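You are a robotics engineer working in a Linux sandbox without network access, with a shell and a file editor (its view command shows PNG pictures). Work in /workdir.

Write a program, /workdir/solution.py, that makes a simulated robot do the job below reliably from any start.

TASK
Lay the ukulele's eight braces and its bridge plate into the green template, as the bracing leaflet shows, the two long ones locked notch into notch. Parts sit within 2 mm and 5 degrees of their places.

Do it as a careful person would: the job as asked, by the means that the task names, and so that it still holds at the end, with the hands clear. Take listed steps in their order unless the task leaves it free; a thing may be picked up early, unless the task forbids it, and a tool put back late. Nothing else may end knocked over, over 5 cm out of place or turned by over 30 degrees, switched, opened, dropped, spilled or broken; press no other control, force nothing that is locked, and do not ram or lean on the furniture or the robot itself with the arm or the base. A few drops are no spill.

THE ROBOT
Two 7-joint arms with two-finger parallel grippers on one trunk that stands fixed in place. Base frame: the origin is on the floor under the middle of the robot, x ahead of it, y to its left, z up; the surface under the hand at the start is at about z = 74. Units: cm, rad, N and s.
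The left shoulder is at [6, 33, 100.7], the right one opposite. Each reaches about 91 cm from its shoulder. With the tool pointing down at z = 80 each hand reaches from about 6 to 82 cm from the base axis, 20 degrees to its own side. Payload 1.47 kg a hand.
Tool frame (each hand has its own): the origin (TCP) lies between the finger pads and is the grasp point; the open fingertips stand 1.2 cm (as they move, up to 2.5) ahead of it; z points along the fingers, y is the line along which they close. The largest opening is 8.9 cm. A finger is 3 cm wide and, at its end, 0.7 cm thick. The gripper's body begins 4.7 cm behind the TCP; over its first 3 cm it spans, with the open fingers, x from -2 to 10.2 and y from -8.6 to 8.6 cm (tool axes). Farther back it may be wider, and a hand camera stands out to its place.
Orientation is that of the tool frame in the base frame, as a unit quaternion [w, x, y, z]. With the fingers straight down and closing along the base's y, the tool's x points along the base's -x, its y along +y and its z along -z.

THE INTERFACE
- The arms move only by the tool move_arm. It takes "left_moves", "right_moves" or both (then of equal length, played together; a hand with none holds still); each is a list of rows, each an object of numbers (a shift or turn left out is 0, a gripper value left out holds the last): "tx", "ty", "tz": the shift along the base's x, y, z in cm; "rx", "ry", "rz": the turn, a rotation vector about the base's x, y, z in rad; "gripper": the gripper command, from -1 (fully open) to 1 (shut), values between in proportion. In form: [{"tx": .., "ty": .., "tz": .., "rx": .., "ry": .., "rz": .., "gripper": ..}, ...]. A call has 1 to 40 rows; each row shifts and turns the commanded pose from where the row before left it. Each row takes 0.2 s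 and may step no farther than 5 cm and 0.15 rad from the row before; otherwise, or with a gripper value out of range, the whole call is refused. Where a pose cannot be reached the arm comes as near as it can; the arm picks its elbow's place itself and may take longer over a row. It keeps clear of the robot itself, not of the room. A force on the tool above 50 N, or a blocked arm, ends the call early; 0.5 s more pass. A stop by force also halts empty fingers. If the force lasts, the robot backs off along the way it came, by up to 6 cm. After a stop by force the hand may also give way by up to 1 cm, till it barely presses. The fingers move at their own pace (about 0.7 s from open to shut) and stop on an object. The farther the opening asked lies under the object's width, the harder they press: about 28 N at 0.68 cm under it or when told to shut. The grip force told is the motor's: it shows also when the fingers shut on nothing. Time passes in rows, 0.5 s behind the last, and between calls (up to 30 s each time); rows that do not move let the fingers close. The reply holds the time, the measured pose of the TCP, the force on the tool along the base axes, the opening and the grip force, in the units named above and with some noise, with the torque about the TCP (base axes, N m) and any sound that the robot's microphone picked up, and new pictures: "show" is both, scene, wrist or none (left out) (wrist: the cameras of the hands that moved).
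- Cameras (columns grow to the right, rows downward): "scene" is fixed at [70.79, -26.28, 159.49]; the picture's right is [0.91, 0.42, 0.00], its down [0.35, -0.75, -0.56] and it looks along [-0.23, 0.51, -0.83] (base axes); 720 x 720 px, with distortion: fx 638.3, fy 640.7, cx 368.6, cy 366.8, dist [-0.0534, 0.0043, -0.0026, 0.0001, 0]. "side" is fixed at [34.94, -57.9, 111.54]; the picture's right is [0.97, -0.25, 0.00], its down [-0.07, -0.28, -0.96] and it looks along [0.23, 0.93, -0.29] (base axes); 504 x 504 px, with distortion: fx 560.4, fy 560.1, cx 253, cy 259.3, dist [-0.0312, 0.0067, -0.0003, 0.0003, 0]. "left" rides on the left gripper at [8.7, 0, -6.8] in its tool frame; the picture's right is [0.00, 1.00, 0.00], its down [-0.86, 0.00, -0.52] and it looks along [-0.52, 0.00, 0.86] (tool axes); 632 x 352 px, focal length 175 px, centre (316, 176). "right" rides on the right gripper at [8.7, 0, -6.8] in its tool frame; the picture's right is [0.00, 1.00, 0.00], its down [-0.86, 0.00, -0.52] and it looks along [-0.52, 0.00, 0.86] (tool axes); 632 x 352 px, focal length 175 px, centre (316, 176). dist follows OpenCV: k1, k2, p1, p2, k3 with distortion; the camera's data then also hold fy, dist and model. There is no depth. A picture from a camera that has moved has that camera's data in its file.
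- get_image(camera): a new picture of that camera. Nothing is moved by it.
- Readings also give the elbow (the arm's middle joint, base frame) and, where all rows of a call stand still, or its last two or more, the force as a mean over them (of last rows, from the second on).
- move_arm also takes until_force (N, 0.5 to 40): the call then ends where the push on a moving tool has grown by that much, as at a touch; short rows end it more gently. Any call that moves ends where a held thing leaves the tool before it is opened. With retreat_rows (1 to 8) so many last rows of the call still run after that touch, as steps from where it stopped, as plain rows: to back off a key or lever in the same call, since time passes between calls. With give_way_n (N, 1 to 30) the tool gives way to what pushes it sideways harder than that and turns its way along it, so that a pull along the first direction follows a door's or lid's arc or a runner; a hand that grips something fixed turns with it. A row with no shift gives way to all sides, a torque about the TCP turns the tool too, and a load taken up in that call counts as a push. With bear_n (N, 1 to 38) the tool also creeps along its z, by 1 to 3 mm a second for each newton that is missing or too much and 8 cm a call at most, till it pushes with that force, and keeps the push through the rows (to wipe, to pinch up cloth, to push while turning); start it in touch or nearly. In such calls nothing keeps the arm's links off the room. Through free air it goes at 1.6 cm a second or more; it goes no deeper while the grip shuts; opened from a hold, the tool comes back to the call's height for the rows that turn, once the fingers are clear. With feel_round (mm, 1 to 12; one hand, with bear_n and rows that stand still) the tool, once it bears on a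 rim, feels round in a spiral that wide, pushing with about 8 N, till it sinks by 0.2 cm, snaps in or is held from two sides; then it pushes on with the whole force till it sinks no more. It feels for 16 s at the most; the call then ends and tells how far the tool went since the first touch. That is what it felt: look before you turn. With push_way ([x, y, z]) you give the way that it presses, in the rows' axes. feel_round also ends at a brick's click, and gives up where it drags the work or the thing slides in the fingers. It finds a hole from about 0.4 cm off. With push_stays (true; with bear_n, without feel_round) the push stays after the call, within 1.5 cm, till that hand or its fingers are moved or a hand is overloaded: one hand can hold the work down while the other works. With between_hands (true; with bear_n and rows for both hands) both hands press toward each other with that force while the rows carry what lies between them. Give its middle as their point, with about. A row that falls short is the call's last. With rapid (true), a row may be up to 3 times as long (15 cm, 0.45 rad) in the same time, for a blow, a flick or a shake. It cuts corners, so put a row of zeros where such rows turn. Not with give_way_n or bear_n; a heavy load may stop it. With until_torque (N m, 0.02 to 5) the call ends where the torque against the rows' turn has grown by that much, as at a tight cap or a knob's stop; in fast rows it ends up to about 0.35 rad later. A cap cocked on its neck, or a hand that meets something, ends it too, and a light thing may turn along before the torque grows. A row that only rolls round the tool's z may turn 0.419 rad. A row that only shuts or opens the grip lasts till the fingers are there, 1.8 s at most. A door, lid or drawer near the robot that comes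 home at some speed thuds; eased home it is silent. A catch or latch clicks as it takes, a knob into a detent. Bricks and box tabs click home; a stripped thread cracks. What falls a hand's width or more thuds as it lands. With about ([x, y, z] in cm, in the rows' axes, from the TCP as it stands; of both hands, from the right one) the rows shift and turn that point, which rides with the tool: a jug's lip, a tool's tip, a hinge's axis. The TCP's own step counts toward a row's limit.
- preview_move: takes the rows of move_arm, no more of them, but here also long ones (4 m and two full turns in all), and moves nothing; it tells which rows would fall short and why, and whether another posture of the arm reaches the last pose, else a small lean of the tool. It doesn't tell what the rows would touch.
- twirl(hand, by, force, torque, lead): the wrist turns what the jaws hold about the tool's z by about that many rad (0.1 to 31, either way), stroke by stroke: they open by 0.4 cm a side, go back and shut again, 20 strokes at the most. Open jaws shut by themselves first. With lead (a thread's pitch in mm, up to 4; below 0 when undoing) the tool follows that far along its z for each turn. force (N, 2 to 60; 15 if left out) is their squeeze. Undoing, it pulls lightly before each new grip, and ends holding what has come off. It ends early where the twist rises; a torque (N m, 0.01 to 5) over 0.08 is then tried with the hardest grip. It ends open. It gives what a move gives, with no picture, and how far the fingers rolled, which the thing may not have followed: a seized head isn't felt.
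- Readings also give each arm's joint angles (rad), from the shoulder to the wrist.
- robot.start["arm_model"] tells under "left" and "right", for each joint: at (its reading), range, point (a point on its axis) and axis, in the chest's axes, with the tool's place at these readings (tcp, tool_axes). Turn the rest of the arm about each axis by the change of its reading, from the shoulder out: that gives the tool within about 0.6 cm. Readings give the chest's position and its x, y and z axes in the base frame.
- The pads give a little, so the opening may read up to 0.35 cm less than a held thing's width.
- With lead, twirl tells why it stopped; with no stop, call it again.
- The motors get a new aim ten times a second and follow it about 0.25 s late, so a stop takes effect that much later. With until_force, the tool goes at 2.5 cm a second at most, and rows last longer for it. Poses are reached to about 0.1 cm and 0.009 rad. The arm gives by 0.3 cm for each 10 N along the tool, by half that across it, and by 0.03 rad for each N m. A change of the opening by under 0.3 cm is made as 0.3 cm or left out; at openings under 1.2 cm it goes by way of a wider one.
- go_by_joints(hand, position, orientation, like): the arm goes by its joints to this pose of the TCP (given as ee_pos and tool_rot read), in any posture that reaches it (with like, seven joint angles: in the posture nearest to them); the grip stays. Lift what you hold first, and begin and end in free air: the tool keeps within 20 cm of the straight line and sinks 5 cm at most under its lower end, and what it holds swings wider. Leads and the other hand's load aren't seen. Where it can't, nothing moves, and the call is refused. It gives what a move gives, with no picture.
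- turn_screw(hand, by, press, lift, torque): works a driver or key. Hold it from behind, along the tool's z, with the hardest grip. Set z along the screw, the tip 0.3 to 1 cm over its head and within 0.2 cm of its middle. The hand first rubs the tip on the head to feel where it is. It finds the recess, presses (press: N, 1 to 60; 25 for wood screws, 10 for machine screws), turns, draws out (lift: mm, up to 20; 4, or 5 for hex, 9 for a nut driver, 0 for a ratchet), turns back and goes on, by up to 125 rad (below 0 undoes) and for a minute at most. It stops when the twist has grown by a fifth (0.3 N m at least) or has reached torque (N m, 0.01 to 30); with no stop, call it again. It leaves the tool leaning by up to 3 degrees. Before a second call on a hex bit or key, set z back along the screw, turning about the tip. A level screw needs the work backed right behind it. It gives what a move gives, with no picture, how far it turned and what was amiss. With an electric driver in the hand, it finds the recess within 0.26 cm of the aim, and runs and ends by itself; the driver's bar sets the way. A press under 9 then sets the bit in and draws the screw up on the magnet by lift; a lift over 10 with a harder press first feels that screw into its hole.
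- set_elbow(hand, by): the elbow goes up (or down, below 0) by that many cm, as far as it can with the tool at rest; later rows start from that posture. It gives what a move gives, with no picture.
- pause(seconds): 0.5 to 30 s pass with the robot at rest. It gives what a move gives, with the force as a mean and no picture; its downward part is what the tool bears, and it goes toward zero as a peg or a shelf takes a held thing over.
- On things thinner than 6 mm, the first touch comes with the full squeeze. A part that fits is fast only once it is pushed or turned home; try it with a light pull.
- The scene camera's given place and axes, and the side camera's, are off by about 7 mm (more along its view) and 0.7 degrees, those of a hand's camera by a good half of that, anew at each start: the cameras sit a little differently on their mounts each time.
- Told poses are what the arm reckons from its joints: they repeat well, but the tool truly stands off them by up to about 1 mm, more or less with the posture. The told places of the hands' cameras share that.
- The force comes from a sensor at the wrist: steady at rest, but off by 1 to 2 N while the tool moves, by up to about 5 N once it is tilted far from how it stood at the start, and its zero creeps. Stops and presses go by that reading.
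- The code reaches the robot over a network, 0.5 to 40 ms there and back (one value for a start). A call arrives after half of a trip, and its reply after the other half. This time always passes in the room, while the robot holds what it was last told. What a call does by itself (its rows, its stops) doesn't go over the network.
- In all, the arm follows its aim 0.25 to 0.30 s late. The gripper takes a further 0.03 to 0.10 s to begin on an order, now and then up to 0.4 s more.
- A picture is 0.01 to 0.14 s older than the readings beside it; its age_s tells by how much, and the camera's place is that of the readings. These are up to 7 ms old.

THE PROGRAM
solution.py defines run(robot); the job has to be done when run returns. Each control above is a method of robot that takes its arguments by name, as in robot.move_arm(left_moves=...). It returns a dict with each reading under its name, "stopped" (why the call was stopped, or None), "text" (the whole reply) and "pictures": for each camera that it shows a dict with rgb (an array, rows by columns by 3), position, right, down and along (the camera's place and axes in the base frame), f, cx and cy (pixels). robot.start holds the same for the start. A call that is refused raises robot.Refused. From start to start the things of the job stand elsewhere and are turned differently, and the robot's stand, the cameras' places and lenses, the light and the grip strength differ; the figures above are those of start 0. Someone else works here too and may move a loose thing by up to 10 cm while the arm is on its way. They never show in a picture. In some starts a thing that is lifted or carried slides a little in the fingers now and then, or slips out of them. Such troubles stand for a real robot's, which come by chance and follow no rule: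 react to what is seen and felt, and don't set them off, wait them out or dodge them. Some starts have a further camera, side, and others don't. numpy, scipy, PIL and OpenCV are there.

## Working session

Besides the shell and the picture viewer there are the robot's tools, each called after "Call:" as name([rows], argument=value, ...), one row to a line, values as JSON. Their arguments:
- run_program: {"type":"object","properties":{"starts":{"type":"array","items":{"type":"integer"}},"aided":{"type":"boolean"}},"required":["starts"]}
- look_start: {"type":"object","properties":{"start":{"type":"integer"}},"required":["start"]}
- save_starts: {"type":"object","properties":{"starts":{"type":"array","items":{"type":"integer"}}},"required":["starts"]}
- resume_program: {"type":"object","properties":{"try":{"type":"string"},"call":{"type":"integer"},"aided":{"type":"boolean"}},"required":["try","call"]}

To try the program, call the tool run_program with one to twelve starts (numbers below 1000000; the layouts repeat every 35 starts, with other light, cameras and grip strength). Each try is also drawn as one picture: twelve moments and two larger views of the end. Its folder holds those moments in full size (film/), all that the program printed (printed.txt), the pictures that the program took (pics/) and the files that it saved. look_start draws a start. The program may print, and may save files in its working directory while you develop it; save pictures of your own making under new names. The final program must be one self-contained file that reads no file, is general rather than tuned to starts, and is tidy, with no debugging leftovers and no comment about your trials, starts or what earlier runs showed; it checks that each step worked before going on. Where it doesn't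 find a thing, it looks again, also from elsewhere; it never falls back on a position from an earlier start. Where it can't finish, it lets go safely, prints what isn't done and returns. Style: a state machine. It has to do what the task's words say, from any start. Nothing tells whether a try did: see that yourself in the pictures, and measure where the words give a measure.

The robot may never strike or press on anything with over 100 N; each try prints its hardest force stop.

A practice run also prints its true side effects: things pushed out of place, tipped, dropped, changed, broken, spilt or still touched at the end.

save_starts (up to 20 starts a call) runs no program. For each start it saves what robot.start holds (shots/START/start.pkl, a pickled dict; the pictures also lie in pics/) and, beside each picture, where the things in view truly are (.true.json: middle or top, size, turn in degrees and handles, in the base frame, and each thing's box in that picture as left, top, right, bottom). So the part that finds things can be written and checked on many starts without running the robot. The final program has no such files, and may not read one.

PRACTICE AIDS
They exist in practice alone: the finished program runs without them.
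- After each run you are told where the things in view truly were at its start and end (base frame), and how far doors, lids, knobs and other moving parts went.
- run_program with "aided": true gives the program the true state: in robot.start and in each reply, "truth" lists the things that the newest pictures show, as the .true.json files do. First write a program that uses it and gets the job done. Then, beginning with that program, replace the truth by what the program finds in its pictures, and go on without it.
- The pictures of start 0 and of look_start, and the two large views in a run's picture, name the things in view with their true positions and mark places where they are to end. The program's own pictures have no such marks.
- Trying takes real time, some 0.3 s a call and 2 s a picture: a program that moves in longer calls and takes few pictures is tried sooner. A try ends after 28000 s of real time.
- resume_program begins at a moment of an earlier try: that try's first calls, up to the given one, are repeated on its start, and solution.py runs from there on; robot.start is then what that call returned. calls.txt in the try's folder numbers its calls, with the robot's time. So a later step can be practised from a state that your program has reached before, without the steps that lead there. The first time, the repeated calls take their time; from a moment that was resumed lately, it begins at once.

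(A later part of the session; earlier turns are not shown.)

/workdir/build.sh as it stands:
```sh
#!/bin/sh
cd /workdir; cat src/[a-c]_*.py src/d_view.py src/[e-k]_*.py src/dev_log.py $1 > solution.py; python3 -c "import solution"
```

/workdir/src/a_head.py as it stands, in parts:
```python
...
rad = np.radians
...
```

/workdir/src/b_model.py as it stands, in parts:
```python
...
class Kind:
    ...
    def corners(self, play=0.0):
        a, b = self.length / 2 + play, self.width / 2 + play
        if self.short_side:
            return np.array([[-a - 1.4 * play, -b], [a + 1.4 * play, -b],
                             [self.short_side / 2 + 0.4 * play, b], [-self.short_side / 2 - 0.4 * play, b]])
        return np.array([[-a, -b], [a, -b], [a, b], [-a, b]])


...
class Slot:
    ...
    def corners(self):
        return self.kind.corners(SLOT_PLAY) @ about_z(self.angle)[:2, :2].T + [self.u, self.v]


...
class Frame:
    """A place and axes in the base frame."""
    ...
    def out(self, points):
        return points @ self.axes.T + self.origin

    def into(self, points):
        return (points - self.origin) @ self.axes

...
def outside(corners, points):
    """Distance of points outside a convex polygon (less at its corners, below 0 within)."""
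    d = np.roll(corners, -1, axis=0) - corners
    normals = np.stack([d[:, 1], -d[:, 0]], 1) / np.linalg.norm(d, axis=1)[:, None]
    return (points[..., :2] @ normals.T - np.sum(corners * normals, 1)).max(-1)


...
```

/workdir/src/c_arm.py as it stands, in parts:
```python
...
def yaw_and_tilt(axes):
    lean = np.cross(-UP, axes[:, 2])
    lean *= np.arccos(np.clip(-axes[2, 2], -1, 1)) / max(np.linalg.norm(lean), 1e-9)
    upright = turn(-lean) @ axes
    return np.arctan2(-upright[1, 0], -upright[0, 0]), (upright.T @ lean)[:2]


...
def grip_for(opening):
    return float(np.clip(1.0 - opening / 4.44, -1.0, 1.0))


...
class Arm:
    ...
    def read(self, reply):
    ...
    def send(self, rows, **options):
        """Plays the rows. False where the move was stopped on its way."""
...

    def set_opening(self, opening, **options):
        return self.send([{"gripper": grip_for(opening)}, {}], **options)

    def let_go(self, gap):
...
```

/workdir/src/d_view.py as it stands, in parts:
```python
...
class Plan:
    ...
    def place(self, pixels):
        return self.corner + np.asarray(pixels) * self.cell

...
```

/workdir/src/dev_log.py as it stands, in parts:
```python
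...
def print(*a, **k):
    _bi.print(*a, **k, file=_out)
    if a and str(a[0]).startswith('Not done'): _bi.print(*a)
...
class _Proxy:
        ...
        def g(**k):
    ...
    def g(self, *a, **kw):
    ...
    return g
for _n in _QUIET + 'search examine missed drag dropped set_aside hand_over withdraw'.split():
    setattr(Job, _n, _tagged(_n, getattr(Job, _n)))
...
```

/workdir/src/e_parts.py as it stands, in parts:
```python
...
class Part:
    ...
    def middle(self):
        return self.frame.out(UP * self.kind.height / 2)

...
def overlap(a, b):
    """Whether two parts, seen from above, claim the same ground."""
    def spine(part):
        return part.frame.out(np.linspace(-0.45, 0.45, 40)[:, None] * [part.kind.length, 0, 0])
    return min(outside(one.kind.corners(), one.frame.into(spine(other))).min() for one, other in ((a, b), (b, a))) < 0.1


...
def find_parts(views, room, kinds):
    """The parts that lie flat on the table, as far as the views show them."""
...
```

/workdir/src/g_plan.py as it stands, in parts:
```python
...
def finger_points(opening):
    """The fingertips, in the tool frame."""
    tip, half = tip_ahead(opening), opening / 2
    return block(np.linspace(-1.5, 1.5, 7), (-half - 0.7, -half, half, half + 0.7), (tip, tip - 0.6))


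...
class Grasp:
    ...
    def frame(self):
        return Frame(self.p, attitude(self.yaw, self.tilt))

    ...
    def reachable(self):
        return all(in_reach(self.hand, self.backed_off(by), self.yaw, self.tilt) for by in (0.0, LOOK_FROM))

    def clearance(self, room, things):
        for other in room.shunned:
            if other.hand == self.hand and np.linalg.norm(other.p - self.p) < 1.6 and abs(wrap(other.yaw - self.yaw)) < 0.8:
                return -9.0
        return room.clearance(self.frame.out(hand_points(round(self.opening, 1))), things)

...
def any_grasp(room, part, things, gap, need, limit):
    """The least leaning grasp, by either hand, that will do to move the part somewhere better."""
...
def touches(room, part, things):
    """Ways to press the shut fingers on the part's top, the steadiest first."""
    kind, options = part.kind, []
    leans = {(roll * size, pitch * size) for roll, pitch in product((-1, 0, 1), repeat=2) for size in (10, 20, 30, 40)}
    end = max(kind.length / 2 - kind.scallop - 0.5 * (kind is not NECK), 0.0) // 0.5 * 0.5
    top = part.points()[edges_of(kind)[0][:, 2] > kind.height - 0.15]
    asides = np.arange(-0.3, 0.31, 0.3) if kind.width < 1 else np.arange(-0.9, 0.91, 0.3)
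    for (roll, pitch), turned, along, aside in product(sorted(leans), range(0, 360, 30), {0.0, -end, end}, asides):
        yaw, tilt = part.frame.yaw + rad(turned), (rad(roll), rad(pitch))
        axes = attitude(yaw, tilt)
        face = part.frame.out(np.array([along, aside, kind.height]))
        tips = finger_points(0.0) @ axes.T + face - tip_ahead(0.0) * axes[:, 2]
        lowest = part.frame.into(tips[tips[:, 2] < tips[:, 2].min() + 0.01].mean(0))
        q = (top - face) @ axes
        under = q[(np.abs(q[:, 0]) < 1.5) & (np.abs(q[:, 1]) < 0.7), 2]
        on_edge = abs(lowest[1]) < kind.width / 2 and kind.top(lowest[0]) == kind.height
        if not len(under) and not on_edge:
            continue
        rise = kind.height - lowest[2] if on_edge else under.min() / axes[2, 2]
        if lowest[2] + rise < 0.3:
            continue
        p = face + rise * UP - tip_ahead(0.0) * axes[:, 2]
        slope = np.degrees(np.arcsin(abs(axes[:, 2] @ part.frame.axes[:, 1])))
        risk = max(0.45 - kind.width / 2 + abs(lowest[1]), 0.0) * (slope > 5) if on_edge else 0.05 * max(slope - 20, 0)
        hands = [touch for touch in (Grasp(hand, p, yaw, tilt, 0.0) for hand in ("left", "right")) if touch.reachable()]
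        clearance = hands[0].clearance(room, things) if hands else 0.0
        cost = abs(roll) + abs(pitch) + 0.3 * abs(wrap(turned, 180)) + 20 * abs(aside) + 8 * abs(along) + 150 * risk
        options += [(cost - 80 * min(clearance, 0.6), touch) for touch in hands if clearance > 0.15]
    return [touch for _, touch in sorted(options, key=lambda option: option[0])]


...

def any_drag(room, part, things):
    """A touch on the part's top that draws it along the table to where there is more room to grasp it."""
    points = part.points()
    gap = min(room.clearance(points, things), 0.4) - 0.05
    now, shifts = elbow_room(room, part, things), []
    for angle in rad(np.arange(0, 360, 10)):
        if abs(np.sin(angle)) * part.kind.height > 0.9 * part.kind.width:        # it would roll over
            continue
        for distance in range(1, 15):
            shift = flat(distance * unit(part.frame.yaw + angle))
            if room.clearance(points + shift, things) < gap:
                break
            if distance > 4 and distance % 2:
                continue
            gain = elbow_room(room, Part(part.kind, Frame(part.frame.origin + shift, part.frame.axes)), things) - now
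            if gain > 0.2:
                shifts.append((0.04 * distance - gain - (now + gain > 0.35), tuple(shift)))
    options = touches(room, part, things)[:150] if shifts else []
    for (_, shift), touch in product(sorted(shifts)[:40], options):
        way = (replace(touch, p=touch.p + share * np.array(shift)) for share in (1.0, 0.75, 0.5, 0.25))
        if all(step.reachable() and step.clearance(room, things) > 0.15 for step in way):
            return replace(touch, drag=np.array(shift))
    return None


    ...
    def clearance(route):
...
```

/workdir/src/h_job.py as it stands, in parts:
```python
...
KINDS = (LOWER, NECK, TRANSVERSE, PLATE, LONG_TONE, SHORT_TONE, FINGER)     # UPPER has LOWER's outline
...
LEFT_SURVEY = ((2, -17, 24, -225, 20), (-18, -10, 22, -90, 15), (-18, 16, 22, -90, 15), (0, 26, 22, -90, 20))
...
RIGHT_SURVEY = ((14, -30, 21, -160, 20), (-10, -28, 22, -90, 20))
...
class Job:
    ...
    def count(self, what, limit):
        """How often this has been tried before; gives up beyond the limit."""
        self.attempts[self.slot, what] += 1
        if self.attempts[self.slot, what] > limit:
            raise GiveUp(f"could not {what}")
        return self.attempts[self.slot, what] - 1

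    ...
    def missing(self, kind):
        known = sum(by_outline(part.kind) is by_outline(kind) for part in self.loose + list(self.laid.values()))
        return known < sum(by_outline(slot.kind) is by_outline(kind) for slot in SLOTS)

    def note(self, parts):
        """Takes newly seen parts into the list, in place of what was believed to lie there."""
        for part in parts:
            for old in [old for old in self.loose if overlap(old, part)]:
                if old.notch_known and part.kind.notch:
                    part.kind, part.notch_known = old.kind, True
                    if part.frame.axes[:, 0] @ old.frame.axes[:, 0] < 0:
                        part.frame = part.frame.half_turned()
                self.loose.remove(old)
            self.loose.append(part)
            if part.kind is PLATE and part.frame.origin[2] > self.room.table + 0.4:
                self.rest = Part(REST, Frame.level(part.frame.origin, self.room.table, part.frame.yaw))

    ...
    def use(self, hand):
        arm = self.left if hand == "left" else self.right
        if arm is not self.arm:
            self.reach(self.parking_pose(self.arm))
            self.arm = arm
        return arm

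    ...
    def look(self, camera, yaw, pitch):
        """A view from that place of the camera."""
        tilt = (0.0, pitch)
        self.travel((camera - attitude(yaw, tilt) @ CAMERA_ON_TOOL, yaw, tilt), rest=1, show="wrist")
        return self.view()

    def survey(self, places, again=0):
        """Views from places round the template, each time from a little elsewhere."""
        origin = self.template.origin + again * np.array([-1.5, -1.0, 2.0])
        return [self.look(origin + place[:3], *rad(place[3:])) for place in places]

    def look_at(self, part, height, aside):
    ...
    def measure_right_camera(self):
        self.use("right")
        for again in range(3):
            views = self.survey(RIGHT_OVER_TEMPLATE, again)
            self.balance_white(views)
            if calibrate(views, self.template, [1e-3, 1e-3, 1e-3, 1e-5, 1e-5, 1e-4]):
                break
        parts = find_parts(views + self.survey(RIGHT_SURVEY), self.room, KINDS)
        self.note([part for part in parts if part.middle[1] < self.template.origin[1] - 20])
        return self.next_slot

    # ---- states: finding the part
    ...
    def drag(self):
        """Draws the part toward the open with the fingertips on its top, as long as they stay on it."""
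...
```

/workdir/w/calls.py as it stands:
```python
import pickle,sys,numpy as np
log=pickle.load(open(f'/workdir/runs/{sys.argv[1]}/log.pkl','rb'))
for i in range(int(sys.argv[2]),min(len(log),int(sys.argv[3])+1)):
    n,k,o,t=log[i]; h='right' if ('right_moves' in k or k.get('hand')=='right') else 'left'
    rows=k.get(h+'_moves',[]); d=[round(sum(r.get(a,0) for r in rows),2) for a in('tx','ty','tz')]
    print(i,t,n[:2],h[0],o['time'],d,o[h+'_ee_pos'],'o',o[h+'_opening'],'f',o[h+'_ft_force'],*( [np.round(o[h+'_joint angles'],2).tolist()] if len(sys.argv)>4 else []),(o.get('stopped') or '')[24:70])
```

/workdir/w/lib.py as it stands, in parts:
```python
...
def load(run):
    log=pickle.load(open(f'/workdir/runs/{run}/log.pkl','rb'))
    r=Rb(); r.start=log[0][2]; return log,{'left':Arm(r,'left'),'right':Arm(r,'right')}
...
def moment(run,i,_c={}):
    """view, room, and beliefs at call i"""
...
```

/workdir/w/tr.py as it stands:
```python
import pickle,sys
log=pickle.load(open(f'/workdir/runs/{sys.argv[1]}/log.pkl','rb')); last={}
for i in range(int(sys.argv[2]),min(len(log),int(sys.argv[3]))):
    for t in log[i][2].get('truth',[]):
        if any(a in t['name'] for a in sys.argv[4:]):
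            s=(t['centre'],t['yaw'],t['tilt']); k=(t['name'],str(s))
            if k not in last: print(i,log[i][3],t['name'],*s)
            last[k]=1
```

View /workdir/w/a.png

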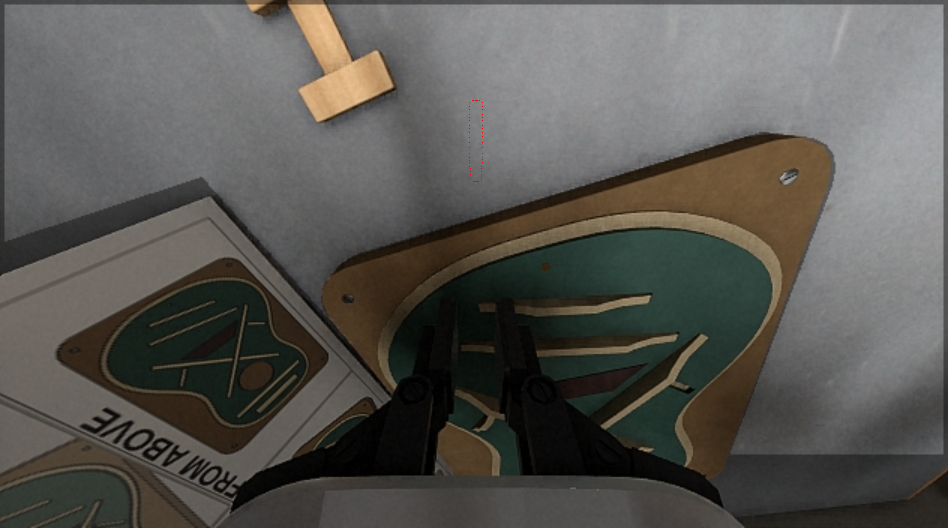

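```bash
cd /workdir; python3 w/calls.py 026_start19 86 100; python3 w/tr.py 026_start19 80 102 "neck"; python3 - <<'E'
exec(open('/workdir/w/lib.py').read())
m=moment('026_start19',93); o=m.reply
w,x,y,z=o['left_tool_rot']; R=Rotation.from_quat([x,y,z,w]).as_matrix(); print(np.degrees(yaw_and_tilt(R)[0]),np.degrees(yaw_and_tilt(R)[1]),m.room.wall,m.room.leaflet.origin)
f=Frame(np.array(o['left_ee_pos']),R); print(m.part.frame.into(f.out(finger_points(0.0)[::2])).round(2)[[0,3,24,27]], m.part.frame.origin, np.degrees(m.part.frame.yaw))
E
```

```text
86 press mo l 171.4 [0.0, 0.0, 4.5] [61.87, 25.64, 84.25] o 0.0 f [-0.1, -0.1, -0.4] 
87 approach mo l 185.0 [12.62, 27.62, -1.48] [74.41, 53.41, 82.75] o 0.0 f [0.0, 0.2, -0.1] 
88 approach mo l 187.1 [1.94, 4.25, -1.35] [76.32, 57.63, 81.35] o 0.0 f [0.2, -0.3, -0.5] 
89 drag mo l 188.3 [-0.8, 0.82, -1.86] [75.5, 58.45, 79.48] o 0.0 f [0.1, 0.2, -0.6] 
90 drag mo l 189.7 [0.12, 0.53, -1.5] [75.66, 59.0, 77.95] o 0.0 f [0.5, -0.2, -0.3] 
91 drag mo l 192.2 [0.06, 0.27, -1.35] [75.66, 59.11, 77.12] o 0.0 f [0.3, -0.3, 0.2] hand): the force on the tool changed by as muc
92 drag mo l 194.2 [0.0, 0.0, -0.44] [75.71, 59.1, 77.1] o 0.0 f [-1.4, -0.7, 5.0] 
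93 drag mo l 195.8 [0.0, 0.0, -0.23] [75.73, 59.1, 77.09] o 0.0 f [-0.8, -0.3, 7.0] 
94 drag mo l 197.2 [0.0, 0.0, -0.13] [75.79, 59.1, 77.09] o 0.0 f [-1.9, -0.7, 9.4] 
95 drag mo l 199.7 [-0.75, -1.85, 0.0] [74.92, 57.32, 76.45] o 0.0 f [0.5, 1.6, 2.2] 
96 drag mo l 201.5 [-0.26, -1.18, 4.4] [74.65, 56.07, 80.64] o 0.0 f [0.3, 0.4, -0.4] 
97 approach mo l 202.6 [0.0, 0.0, 2.01] [74.67, 56.11, 82.74] o 0.0 f [0.1, 0.0, -0.3] 
98 approach go l 204.1 [0, 0, 0] [74.71, 56.15, 82.74] o 0.0 f [0.0, -0.1, -0.5] 
99 approach mo l 205.7 [2.22, 1.45, -1.28] [76.88, 57.57, 81.45] o 2.48 f [0.4, 0.0, -0.4] 
100 examine mo l 207.1 [0, 0, 0] [76.88, 57.58, 81.45] o 0.0 f [0.2, -0.2, 0.0] 
80 release neck brace [75.9, 60.5, 74.4] 168.0 0
92 drag neck brace [76.0, 60.5, 74.4] 168.0 0
94 drag neck brace [76.1, 60.5, 74.4] 168.0 1
95 drag neck brace [76.0, 60.4, 74.7] 162.0 90
-12.487446937642435 [-20.624   0.054] 64.1548834786002 [78.343 24.055 74.01 ]
[[-1.57  1.08  0.56]
 [-1.57 -0.23  1.05]
 [ 1.43  1.07  0.56]
 [ 1.43 -0.24  1.05]] [75.936 60.359 74.01 ] 167.6477492498907
```

```bash
cd /workdir; python3 - <<'E'
p='src/g_plan.py'; s=open(p).read()
def rep(old,new):
    global s
    assert s.count(old)==1,old; s=s.replace(old,new)
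rep('''    """Ways to press the shut fingers on the part's top, the steadiest first."""''','''    """Ways to press the shut fingers on the part's top, the steadiest first, and how far off its middle they bear."""''')
rep('''        under = q[(np.abs(q[:, 0]) < 1.5) & (np.abs(q[:, 1]) < 0.7), 2]
''','''        under = q[(np.abs(q[:, 0]) < 1.5) & (np.abs(q[:, 1]) < 0.7)]
''')
rep('''        rise = kind.height - lowest[2] if on_edge else under.min() / axes[2, 2]
''','''        rise = kind.height - lowest[2] if on_edge else under[:, 2].min() / axes[2, 2]
        bears = lowest if on_edge else part.frame.into(face + axes @ under[under[:, 2] < under[:, 2].min() + 0.02].mean(0))
''')
rep('''        options += [(cost - 80 * min(clearance, 0.6), touch) for touch in hands if clearance > 0.15]
    return [touch for _, touch in sorted(options, key=lambda option: option[0])]''','''        options += [(cost - 80 * min(clearance, 0.6), touch, bears[1]) for touch in hands if clearance > 0.15]
    return [option[1:] for option in sorted(options, key=lambda option: option[0])]''')
rep('''        if abs(np.sin(angle)) * part.kind.height > 0.9 * part.kind.width:        # it would roll over
            continue
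''','''        if rolls_over(part.kind, 0.0, angle):
            continue
''')
rep('''                shifts.append((0.04 * distance - gain - (now + gain > 0.35), tuple(shift)))
''','''                shifts.append((0.04 * distance - gain - (now + gain > 0.35), angle, tuple(shift)))
''')
rep('''    for (_, shift), touch in product(sorted(shifts)[:40], options):
        way = (replace(touch, p=touch.p + share * np.array(shift)) for share in (1.0, 0.75, 0.5, 0.25))
        if all(step.reachable() and step.clearance(room, things) > 0.15 for step in way):
''','''    for (_, angle, shift), (touch, aside) in product(sorted(shifts)[:40], options):
        way = (replace(touch, p=touch.p + share * np.array(shift)) for share in (1.0, 0.75, 0.5, 0.25))
        if not rolls_over(part.kind, aside, angle) and all(
                step.reachable() and step.clearance(room, things) > 0.15 for step in way):
''')
rep('''def any_drag(room, part, things):''','''def rolls_over(kind, aside, angle):
    """Whether a part topples that is pressed so far off its middle and drawn at that angle to its length."""
    return abs(aside + 0.55 * kind.height * np.sin(angle)) > kind.width / 2 + 0.01


def any_drag(room, part, things):''')
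open(p,'w').write(s)

p='src/c_arm.py'; s=open(p).read()
rep('''    def set_opening(self, opening, **options):
        return self.send([{"gripper": grip_for(opening)}, {}], **options)
''','''    def set_opening(self, opening):
        rows = [{"gripper": grip_for(opening)}, {}]
        if not self.send(rows):                  # a stop halts the fingers on their way
            self.send(rows)
''')
open(p,'w').write(s)

p='src/e_parts.py'; s=open(p).read()
rep('''    return min(outside(one.kind.corners(), one.frame.into(spine(other))).min() for one, other in ((a, b), (b, a))) < 0.1
''','''    gap = min(outside(one.kind.corners(), one.frame.into(spine(other))).min() for one, other in ((a, b), (b, a)))
    return gap < 0.1 or np.linalg.norm((a.middle - b.middle)[:2]) < 1.1
''')
open(p,'w').write(s)

p='src/h_job.py'; s=open(p).read()
rep('''        """Views from places round the template, each time from a little elsewhere."""
        origin = self.template.origin + again * np.array([-1.5, -1.0, 2.0])
        return [self.look(origin + place[:3], *rad(place[3:])) for place in places]
''','''        """Views from places round the template, each time from a little elsewhere and with the hand turned."""
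        origin = self.template.origin + again * np.array([-1.5, -1.0, 2.0])
        return [self.look(origin + place, rad(yaw - 30 * again * np.sign(yaw + 180)), rad(pitch))
                for *place, yaw, pitch in places]
''')
rep('''        self.note([part for part in parts if part.middle[1] < self.template.origin[1] - 20])
        return self.next_slot
''','''        self.note([part for part in parts if part.middle[1] < self.template.origin[1] - 20 or self.is_new(part)])
        return self.take_stock

    def take_stock(self):
        """Looks over the table once more for parts that the hands may have hidden."""
        for hand, places in (("right", RIGHT_SURVEY), ("left", LEFT_SURVEY)):
            if any(self.missing(kind) for kind in KINDS):
                self.use(hand)
                self.note(list(filter(self.is_new, find_parts(self.survey(places, 1), self.room, KINDS))))
        return self.next_slot
''')
rep('''    def note(self, parts):''','''    def is_new(self, part):
        return not any(overlap(part, old) for old in self.loose)

    def note(self, parts):''')
open(p,'w').write(s)
p='src/dev_log.py'; s=open(p).read()
rep("'search examine missed","'take_stock search examine missed")
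open(p,'w').write(s)
E
grep -n "set_opening(.*,.*=" src/*.py; ./build.sh; cat > w/q4.py <<'E'
exec(open('/workdir/w/lib.py').read())
for d in sorted(glob.glob('/workdir/runs/02[0-6]*')):
    run=os.path.basename(d)
    try: log=pickle.load(open(d+'/log.pkl','rb'))
    except: continue
    for i,l in enumerate(log):
        if l[3]=='drag' and log[i-1][3]!='drag':
            m=moment(run,i); things=[p for p in m.loose if np.linalg.norm(p.middle-m.part.middle)>.01]+list(m.laid.values())+[m.rest]*bool(m.rest)
            t0=time.time(); g=any_drag(m.room,m.part,things)
            print(run,i,m.part.kind.name,m.part.middle.round(1),round(np.degrees(m.part.frame.yaw)),'=>',g and (g.hand,g.drag.round(1),round(np.degrees(g.yaw)),np.degrees(g.tilt).round()),'%.0fs'%(time.time()-t0),'' if g else any_grasp(m.room,m.part,things,.28,.12,99))
E
python3 w/q4.py
```

```text
020_start2 212 finger brace [57.6  4.7 74.5] -168 => ('left', array([-3. , -2.7,  0. ]), -168, array([0., 0.])) 1s 
020_start2 224 finger brace [56.   4.3 74.3] -173 => ('left', array([-0.4, -2. ,  0. ]), 7, array([  0., -10.])) 2s 
020_start2 242 finger brace [55.9  4.3 74.3] -177 => ('left', array([-0.6, -1.9,  0. ]), -177, array([  0., -10.])) 2s 
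020_start2 258 finger brace [55.8  4.2 74.5] -178 => ('left', array([-2.5, -1.6,  0. ]), -178, array([0., 0.])) 1s 
020_start27 244 finger brace [81.7  3.6 74.5] 87 => ('left', array([-0.9,  7.9,  0. ]), 417, array([40.,  0.])) 1s 
020_start27 257 finger brace [81.9  3.6 74.5] 88 => ('left', array([-1. ,  7.9,  0. ]), 418, array([40.,  0.])) 1s 
020_start27 268 finger brace [82.1  3.6 74.5] 86 => ('left', array([-0.9,  8. ,  0. ]), 416, array([40.,  0.])) 1s 
020_start27 281 finger brace [82.2  3.5 74.5] 85 => ('right', array([ -3.2, -11.6,   0. ]), 115, array([40.,  0.])) 1s 
020_start27 294 finger brace [82.6  3.4 74.5] 88 => ('right', array([ -2.9, -13.7,   0. ]), 298, array([-40.,   0.])) 1s 
020_start27 311 finger brace [83.2  3.6 74.5] 75 => ('left', array([-4.2, -9.1,  0. ]), 405, array([40.,  0.])) 1s 
020_start27 326 finger brace [83.6  3.6 74.5] 74 => ('left', array([-4.3, -9. ,  0. ]), 404, array([40.,  0.])) 1s 
020_start27 344 finger brace [83.7  3.6 74.5] 75 => ('left', array([ -5.1, -10.9,   0. ]), 405, array([40.,  0.])) 1s 
020_start27 360 finger brace [83.8  3.6 74.5] 75 => ('left', array([ -5.1, -10.9,   0. ]), 405, array([40.,  0.])) 1s 
020_start27 379 finger brace [83.9  3.7 74.5] 76 => ('right', array([ -4.9, -11. ,   0. ]), 286, array([-40.,   0.])) 1s 
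020_start30 179 long tone bar [76.9 18.2 74.6] 90 => ('left', array([ 0., -6.,  0.]), 270, array([-10.,   0.])) 2s 
020_start32 109 neck brace [47.2 22.4 74.4] 93 => ('left', array([-2.4,  1.8,  0. ]), 93, array([0., 0.])) 5s 
020_start6 177 short tone bar [87.6 -7.6 74.6] 84 => ('right', array([ -5.3, -10.8,   0. ]), 84, array([ 40., -40.])) 1s 
020_start8 81 neck brace [67.  45.4 74.4] 179 => ('left', array([1.3, 1.5, 0. ]), 179, array([0., 0.])) 4s 
020_start8 243 finger brace [57.4  4.4 74.5] 169 => ('left', array([-7.5, -2.7,  0. ]), 169, array([  0., -10.])) 1s 
020_start8 253 finger brace [56.3  4.3 74.5] 169 => ('right', array([ 2.3, -2. ,  0. ]), 349, array([0., 0.])) 1s 
020_start8 265 finger brace [58.9  4.5 74.3] -177 => ('left', array([-1.8, -2.4,  0. ]), 3, array([  0., -10.])) 2s 
020_start8 273 finger brace [58.9  4.7 74.3] -177 => ('left', array([-1.4, -2.7,  0. ]), 3, array([-10., -10.])) 2s 
020_start8 281 finger brace [58.8  4.8 74.3] -180 => ('left', array([-1.5, -2.6,  0. ]), 0, array([-10.,  10.])) 2s 
020_start8 290 finger brace [59.1  4.8 74.3] 180 => ('left', array([-1.5, -2.6,  0. ]), 360, array([-10.,  10.])) 2s 
020_start8 302 finger brace [59.   4.8 74.3] -179 => ('left', array([-1.5, -2.6,  0. ]), 1, array([-10., -10.])) 2s 
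020_start8 314 finger brace [59.1  4.8 74.3] -180 => ('left', array([-1.5, -2.6,  0. ]), 0, array([-10.,  10.])) 2s 
020_start8 326 finger brace [59.1  4.8 74.3] -180 => ('left', array([-1.5, -2.6,  0. ]), 0, array([-10.,  10.])) 2s 
020_start8 338 finger brace [59.   4.8 74.3] -180 => ('left', array([-1.5, -2.6,  0. ]), 0, array([-10.,  10.])) 2s 
020_start8 350 finger brace [59.1  4.8 74.3] -179 => ('left', array([-1.5, -2.6,  0. ]), 1, array([-10., -10.])) 2s 
020_start8 362 finger brace [59.1  4.8 74.3] -180 => ('left', array([-1.5, -2.6,  0. ]), 0, array([-10.,  10.])) 2s 
021_start13 171 neck brace [63.2 50.  74.3] 177 => ('left', array([0.5, 0.8, 0. ]), 177, array([0., 0.])) 4s 
021_start13 417 bridge plate [61.8 24.9 76.1] -1 => ('left', array([ -2.6, -13.8,   0. ]), 179, array([0., 0.])) 4s 
021_start8 82 neck brace [67.  45.4 74.4] -1 => ('left', array([1.3, 1.5, 0. ]), 179, array([0., 0.])) 4s 
022_start1 57 lower cross brace [75.1 17.9 75.5] 91 => ('left', array([  0.1, -10. ,   0. ]), 121, array([ 0., 40.])) 5s 
022_start11 86 neck brace [60.5 65.9 74.4] 6 => ('left', array([-2.2, -3.3,  0. ]), 186, array([30.,  0.])) 5s 
023_start20 84 neck brace [54.7 45.3 74.5] 168 => ('left', array([1.4, 1.5, 0. ]), 168, array([0., 0.])) 4s 
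025_start23 47 lower cross brace [60.3 60.3 74.4] -180 => ('left', array([-7.5, -2.8,  0. ]), -180, array([20.,  0.])) 8s 
025_start5 138 neck brace [59.3 45.4 74.4] 180 => ('left', array([-1.5,  1.3,  0. ]), 180, array([0., 0.])) 4s 
026_start18 206 bridge plate [46.3  7.6 74.2] 96 => ('left', array([-1.8,  0.8,  0. ]), 96, array([0., 0.])) 4s 
026_start19 89 neck brace [75.9 60.4 74.4] 168 => ('left', array([-1.5, -3.7,  0. ]), 348, array([-20.,   0.])) 4s 
026_start20 84 neck brace [54.7 45.3 74.5] 168 => ('left', array([1.3, 1.5, 0. ]), 168, array([0., 0.])) 4s 
026_start21 138 neck brace [54.3 50.2 74.4] 176 => ('left', array([-2.9,  2.8,  0. ]), 176, array([0., 0.])) 4s 
```

```bash
cd /workdir; python3 - <<'E'
exec(open('/workdir/w/lib.py').read())
for run,i in (('026_start19',89),('022_start11',86),('025_start23',47)):
    m=moment(run,i); things=[p for p in m.loose if np.linalg.norm(p.middle-m.part.middle)>.01]+list(m.laid.values())+[m.rest]*bool(m.rest)
    g=any_drag(m.room,m.part,things)
    print(m.part.frame.into(g.frame.out(finger_points(0.0)[::2])).round(2)[[0,3,24,27]], m.part.frame.axes.T@g.drag, g.clearance(m.room,things))
E
```

```text
[[-1.5   0.06  0.8 ]
 [-1.5  -1.26  1.28]
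 [ 1.5   0.06  0.8 ]
 [ 1.5  -1.26  1.28]] [0.695 3.939 0.   ] 0.6059851968605159
[[-1.5   1.21  1.5 ]
 [-1.5  -0.01  0.8 ]
 [ 1.5   1.21  1.5 ]
 [ 1.5  -0.01  0.8 ]] [-2.571 -3.064  0.   ] 1.6246697861169679
[[ 1.5  -1.26  1.18]
 [ 1.5   0.06  0.7 ]
 [-1.5  -1.26  1.18]
 [-1.5   0.06  0.7 ]] [7.518 2.736 0.   ] 0.9511592388347765
```

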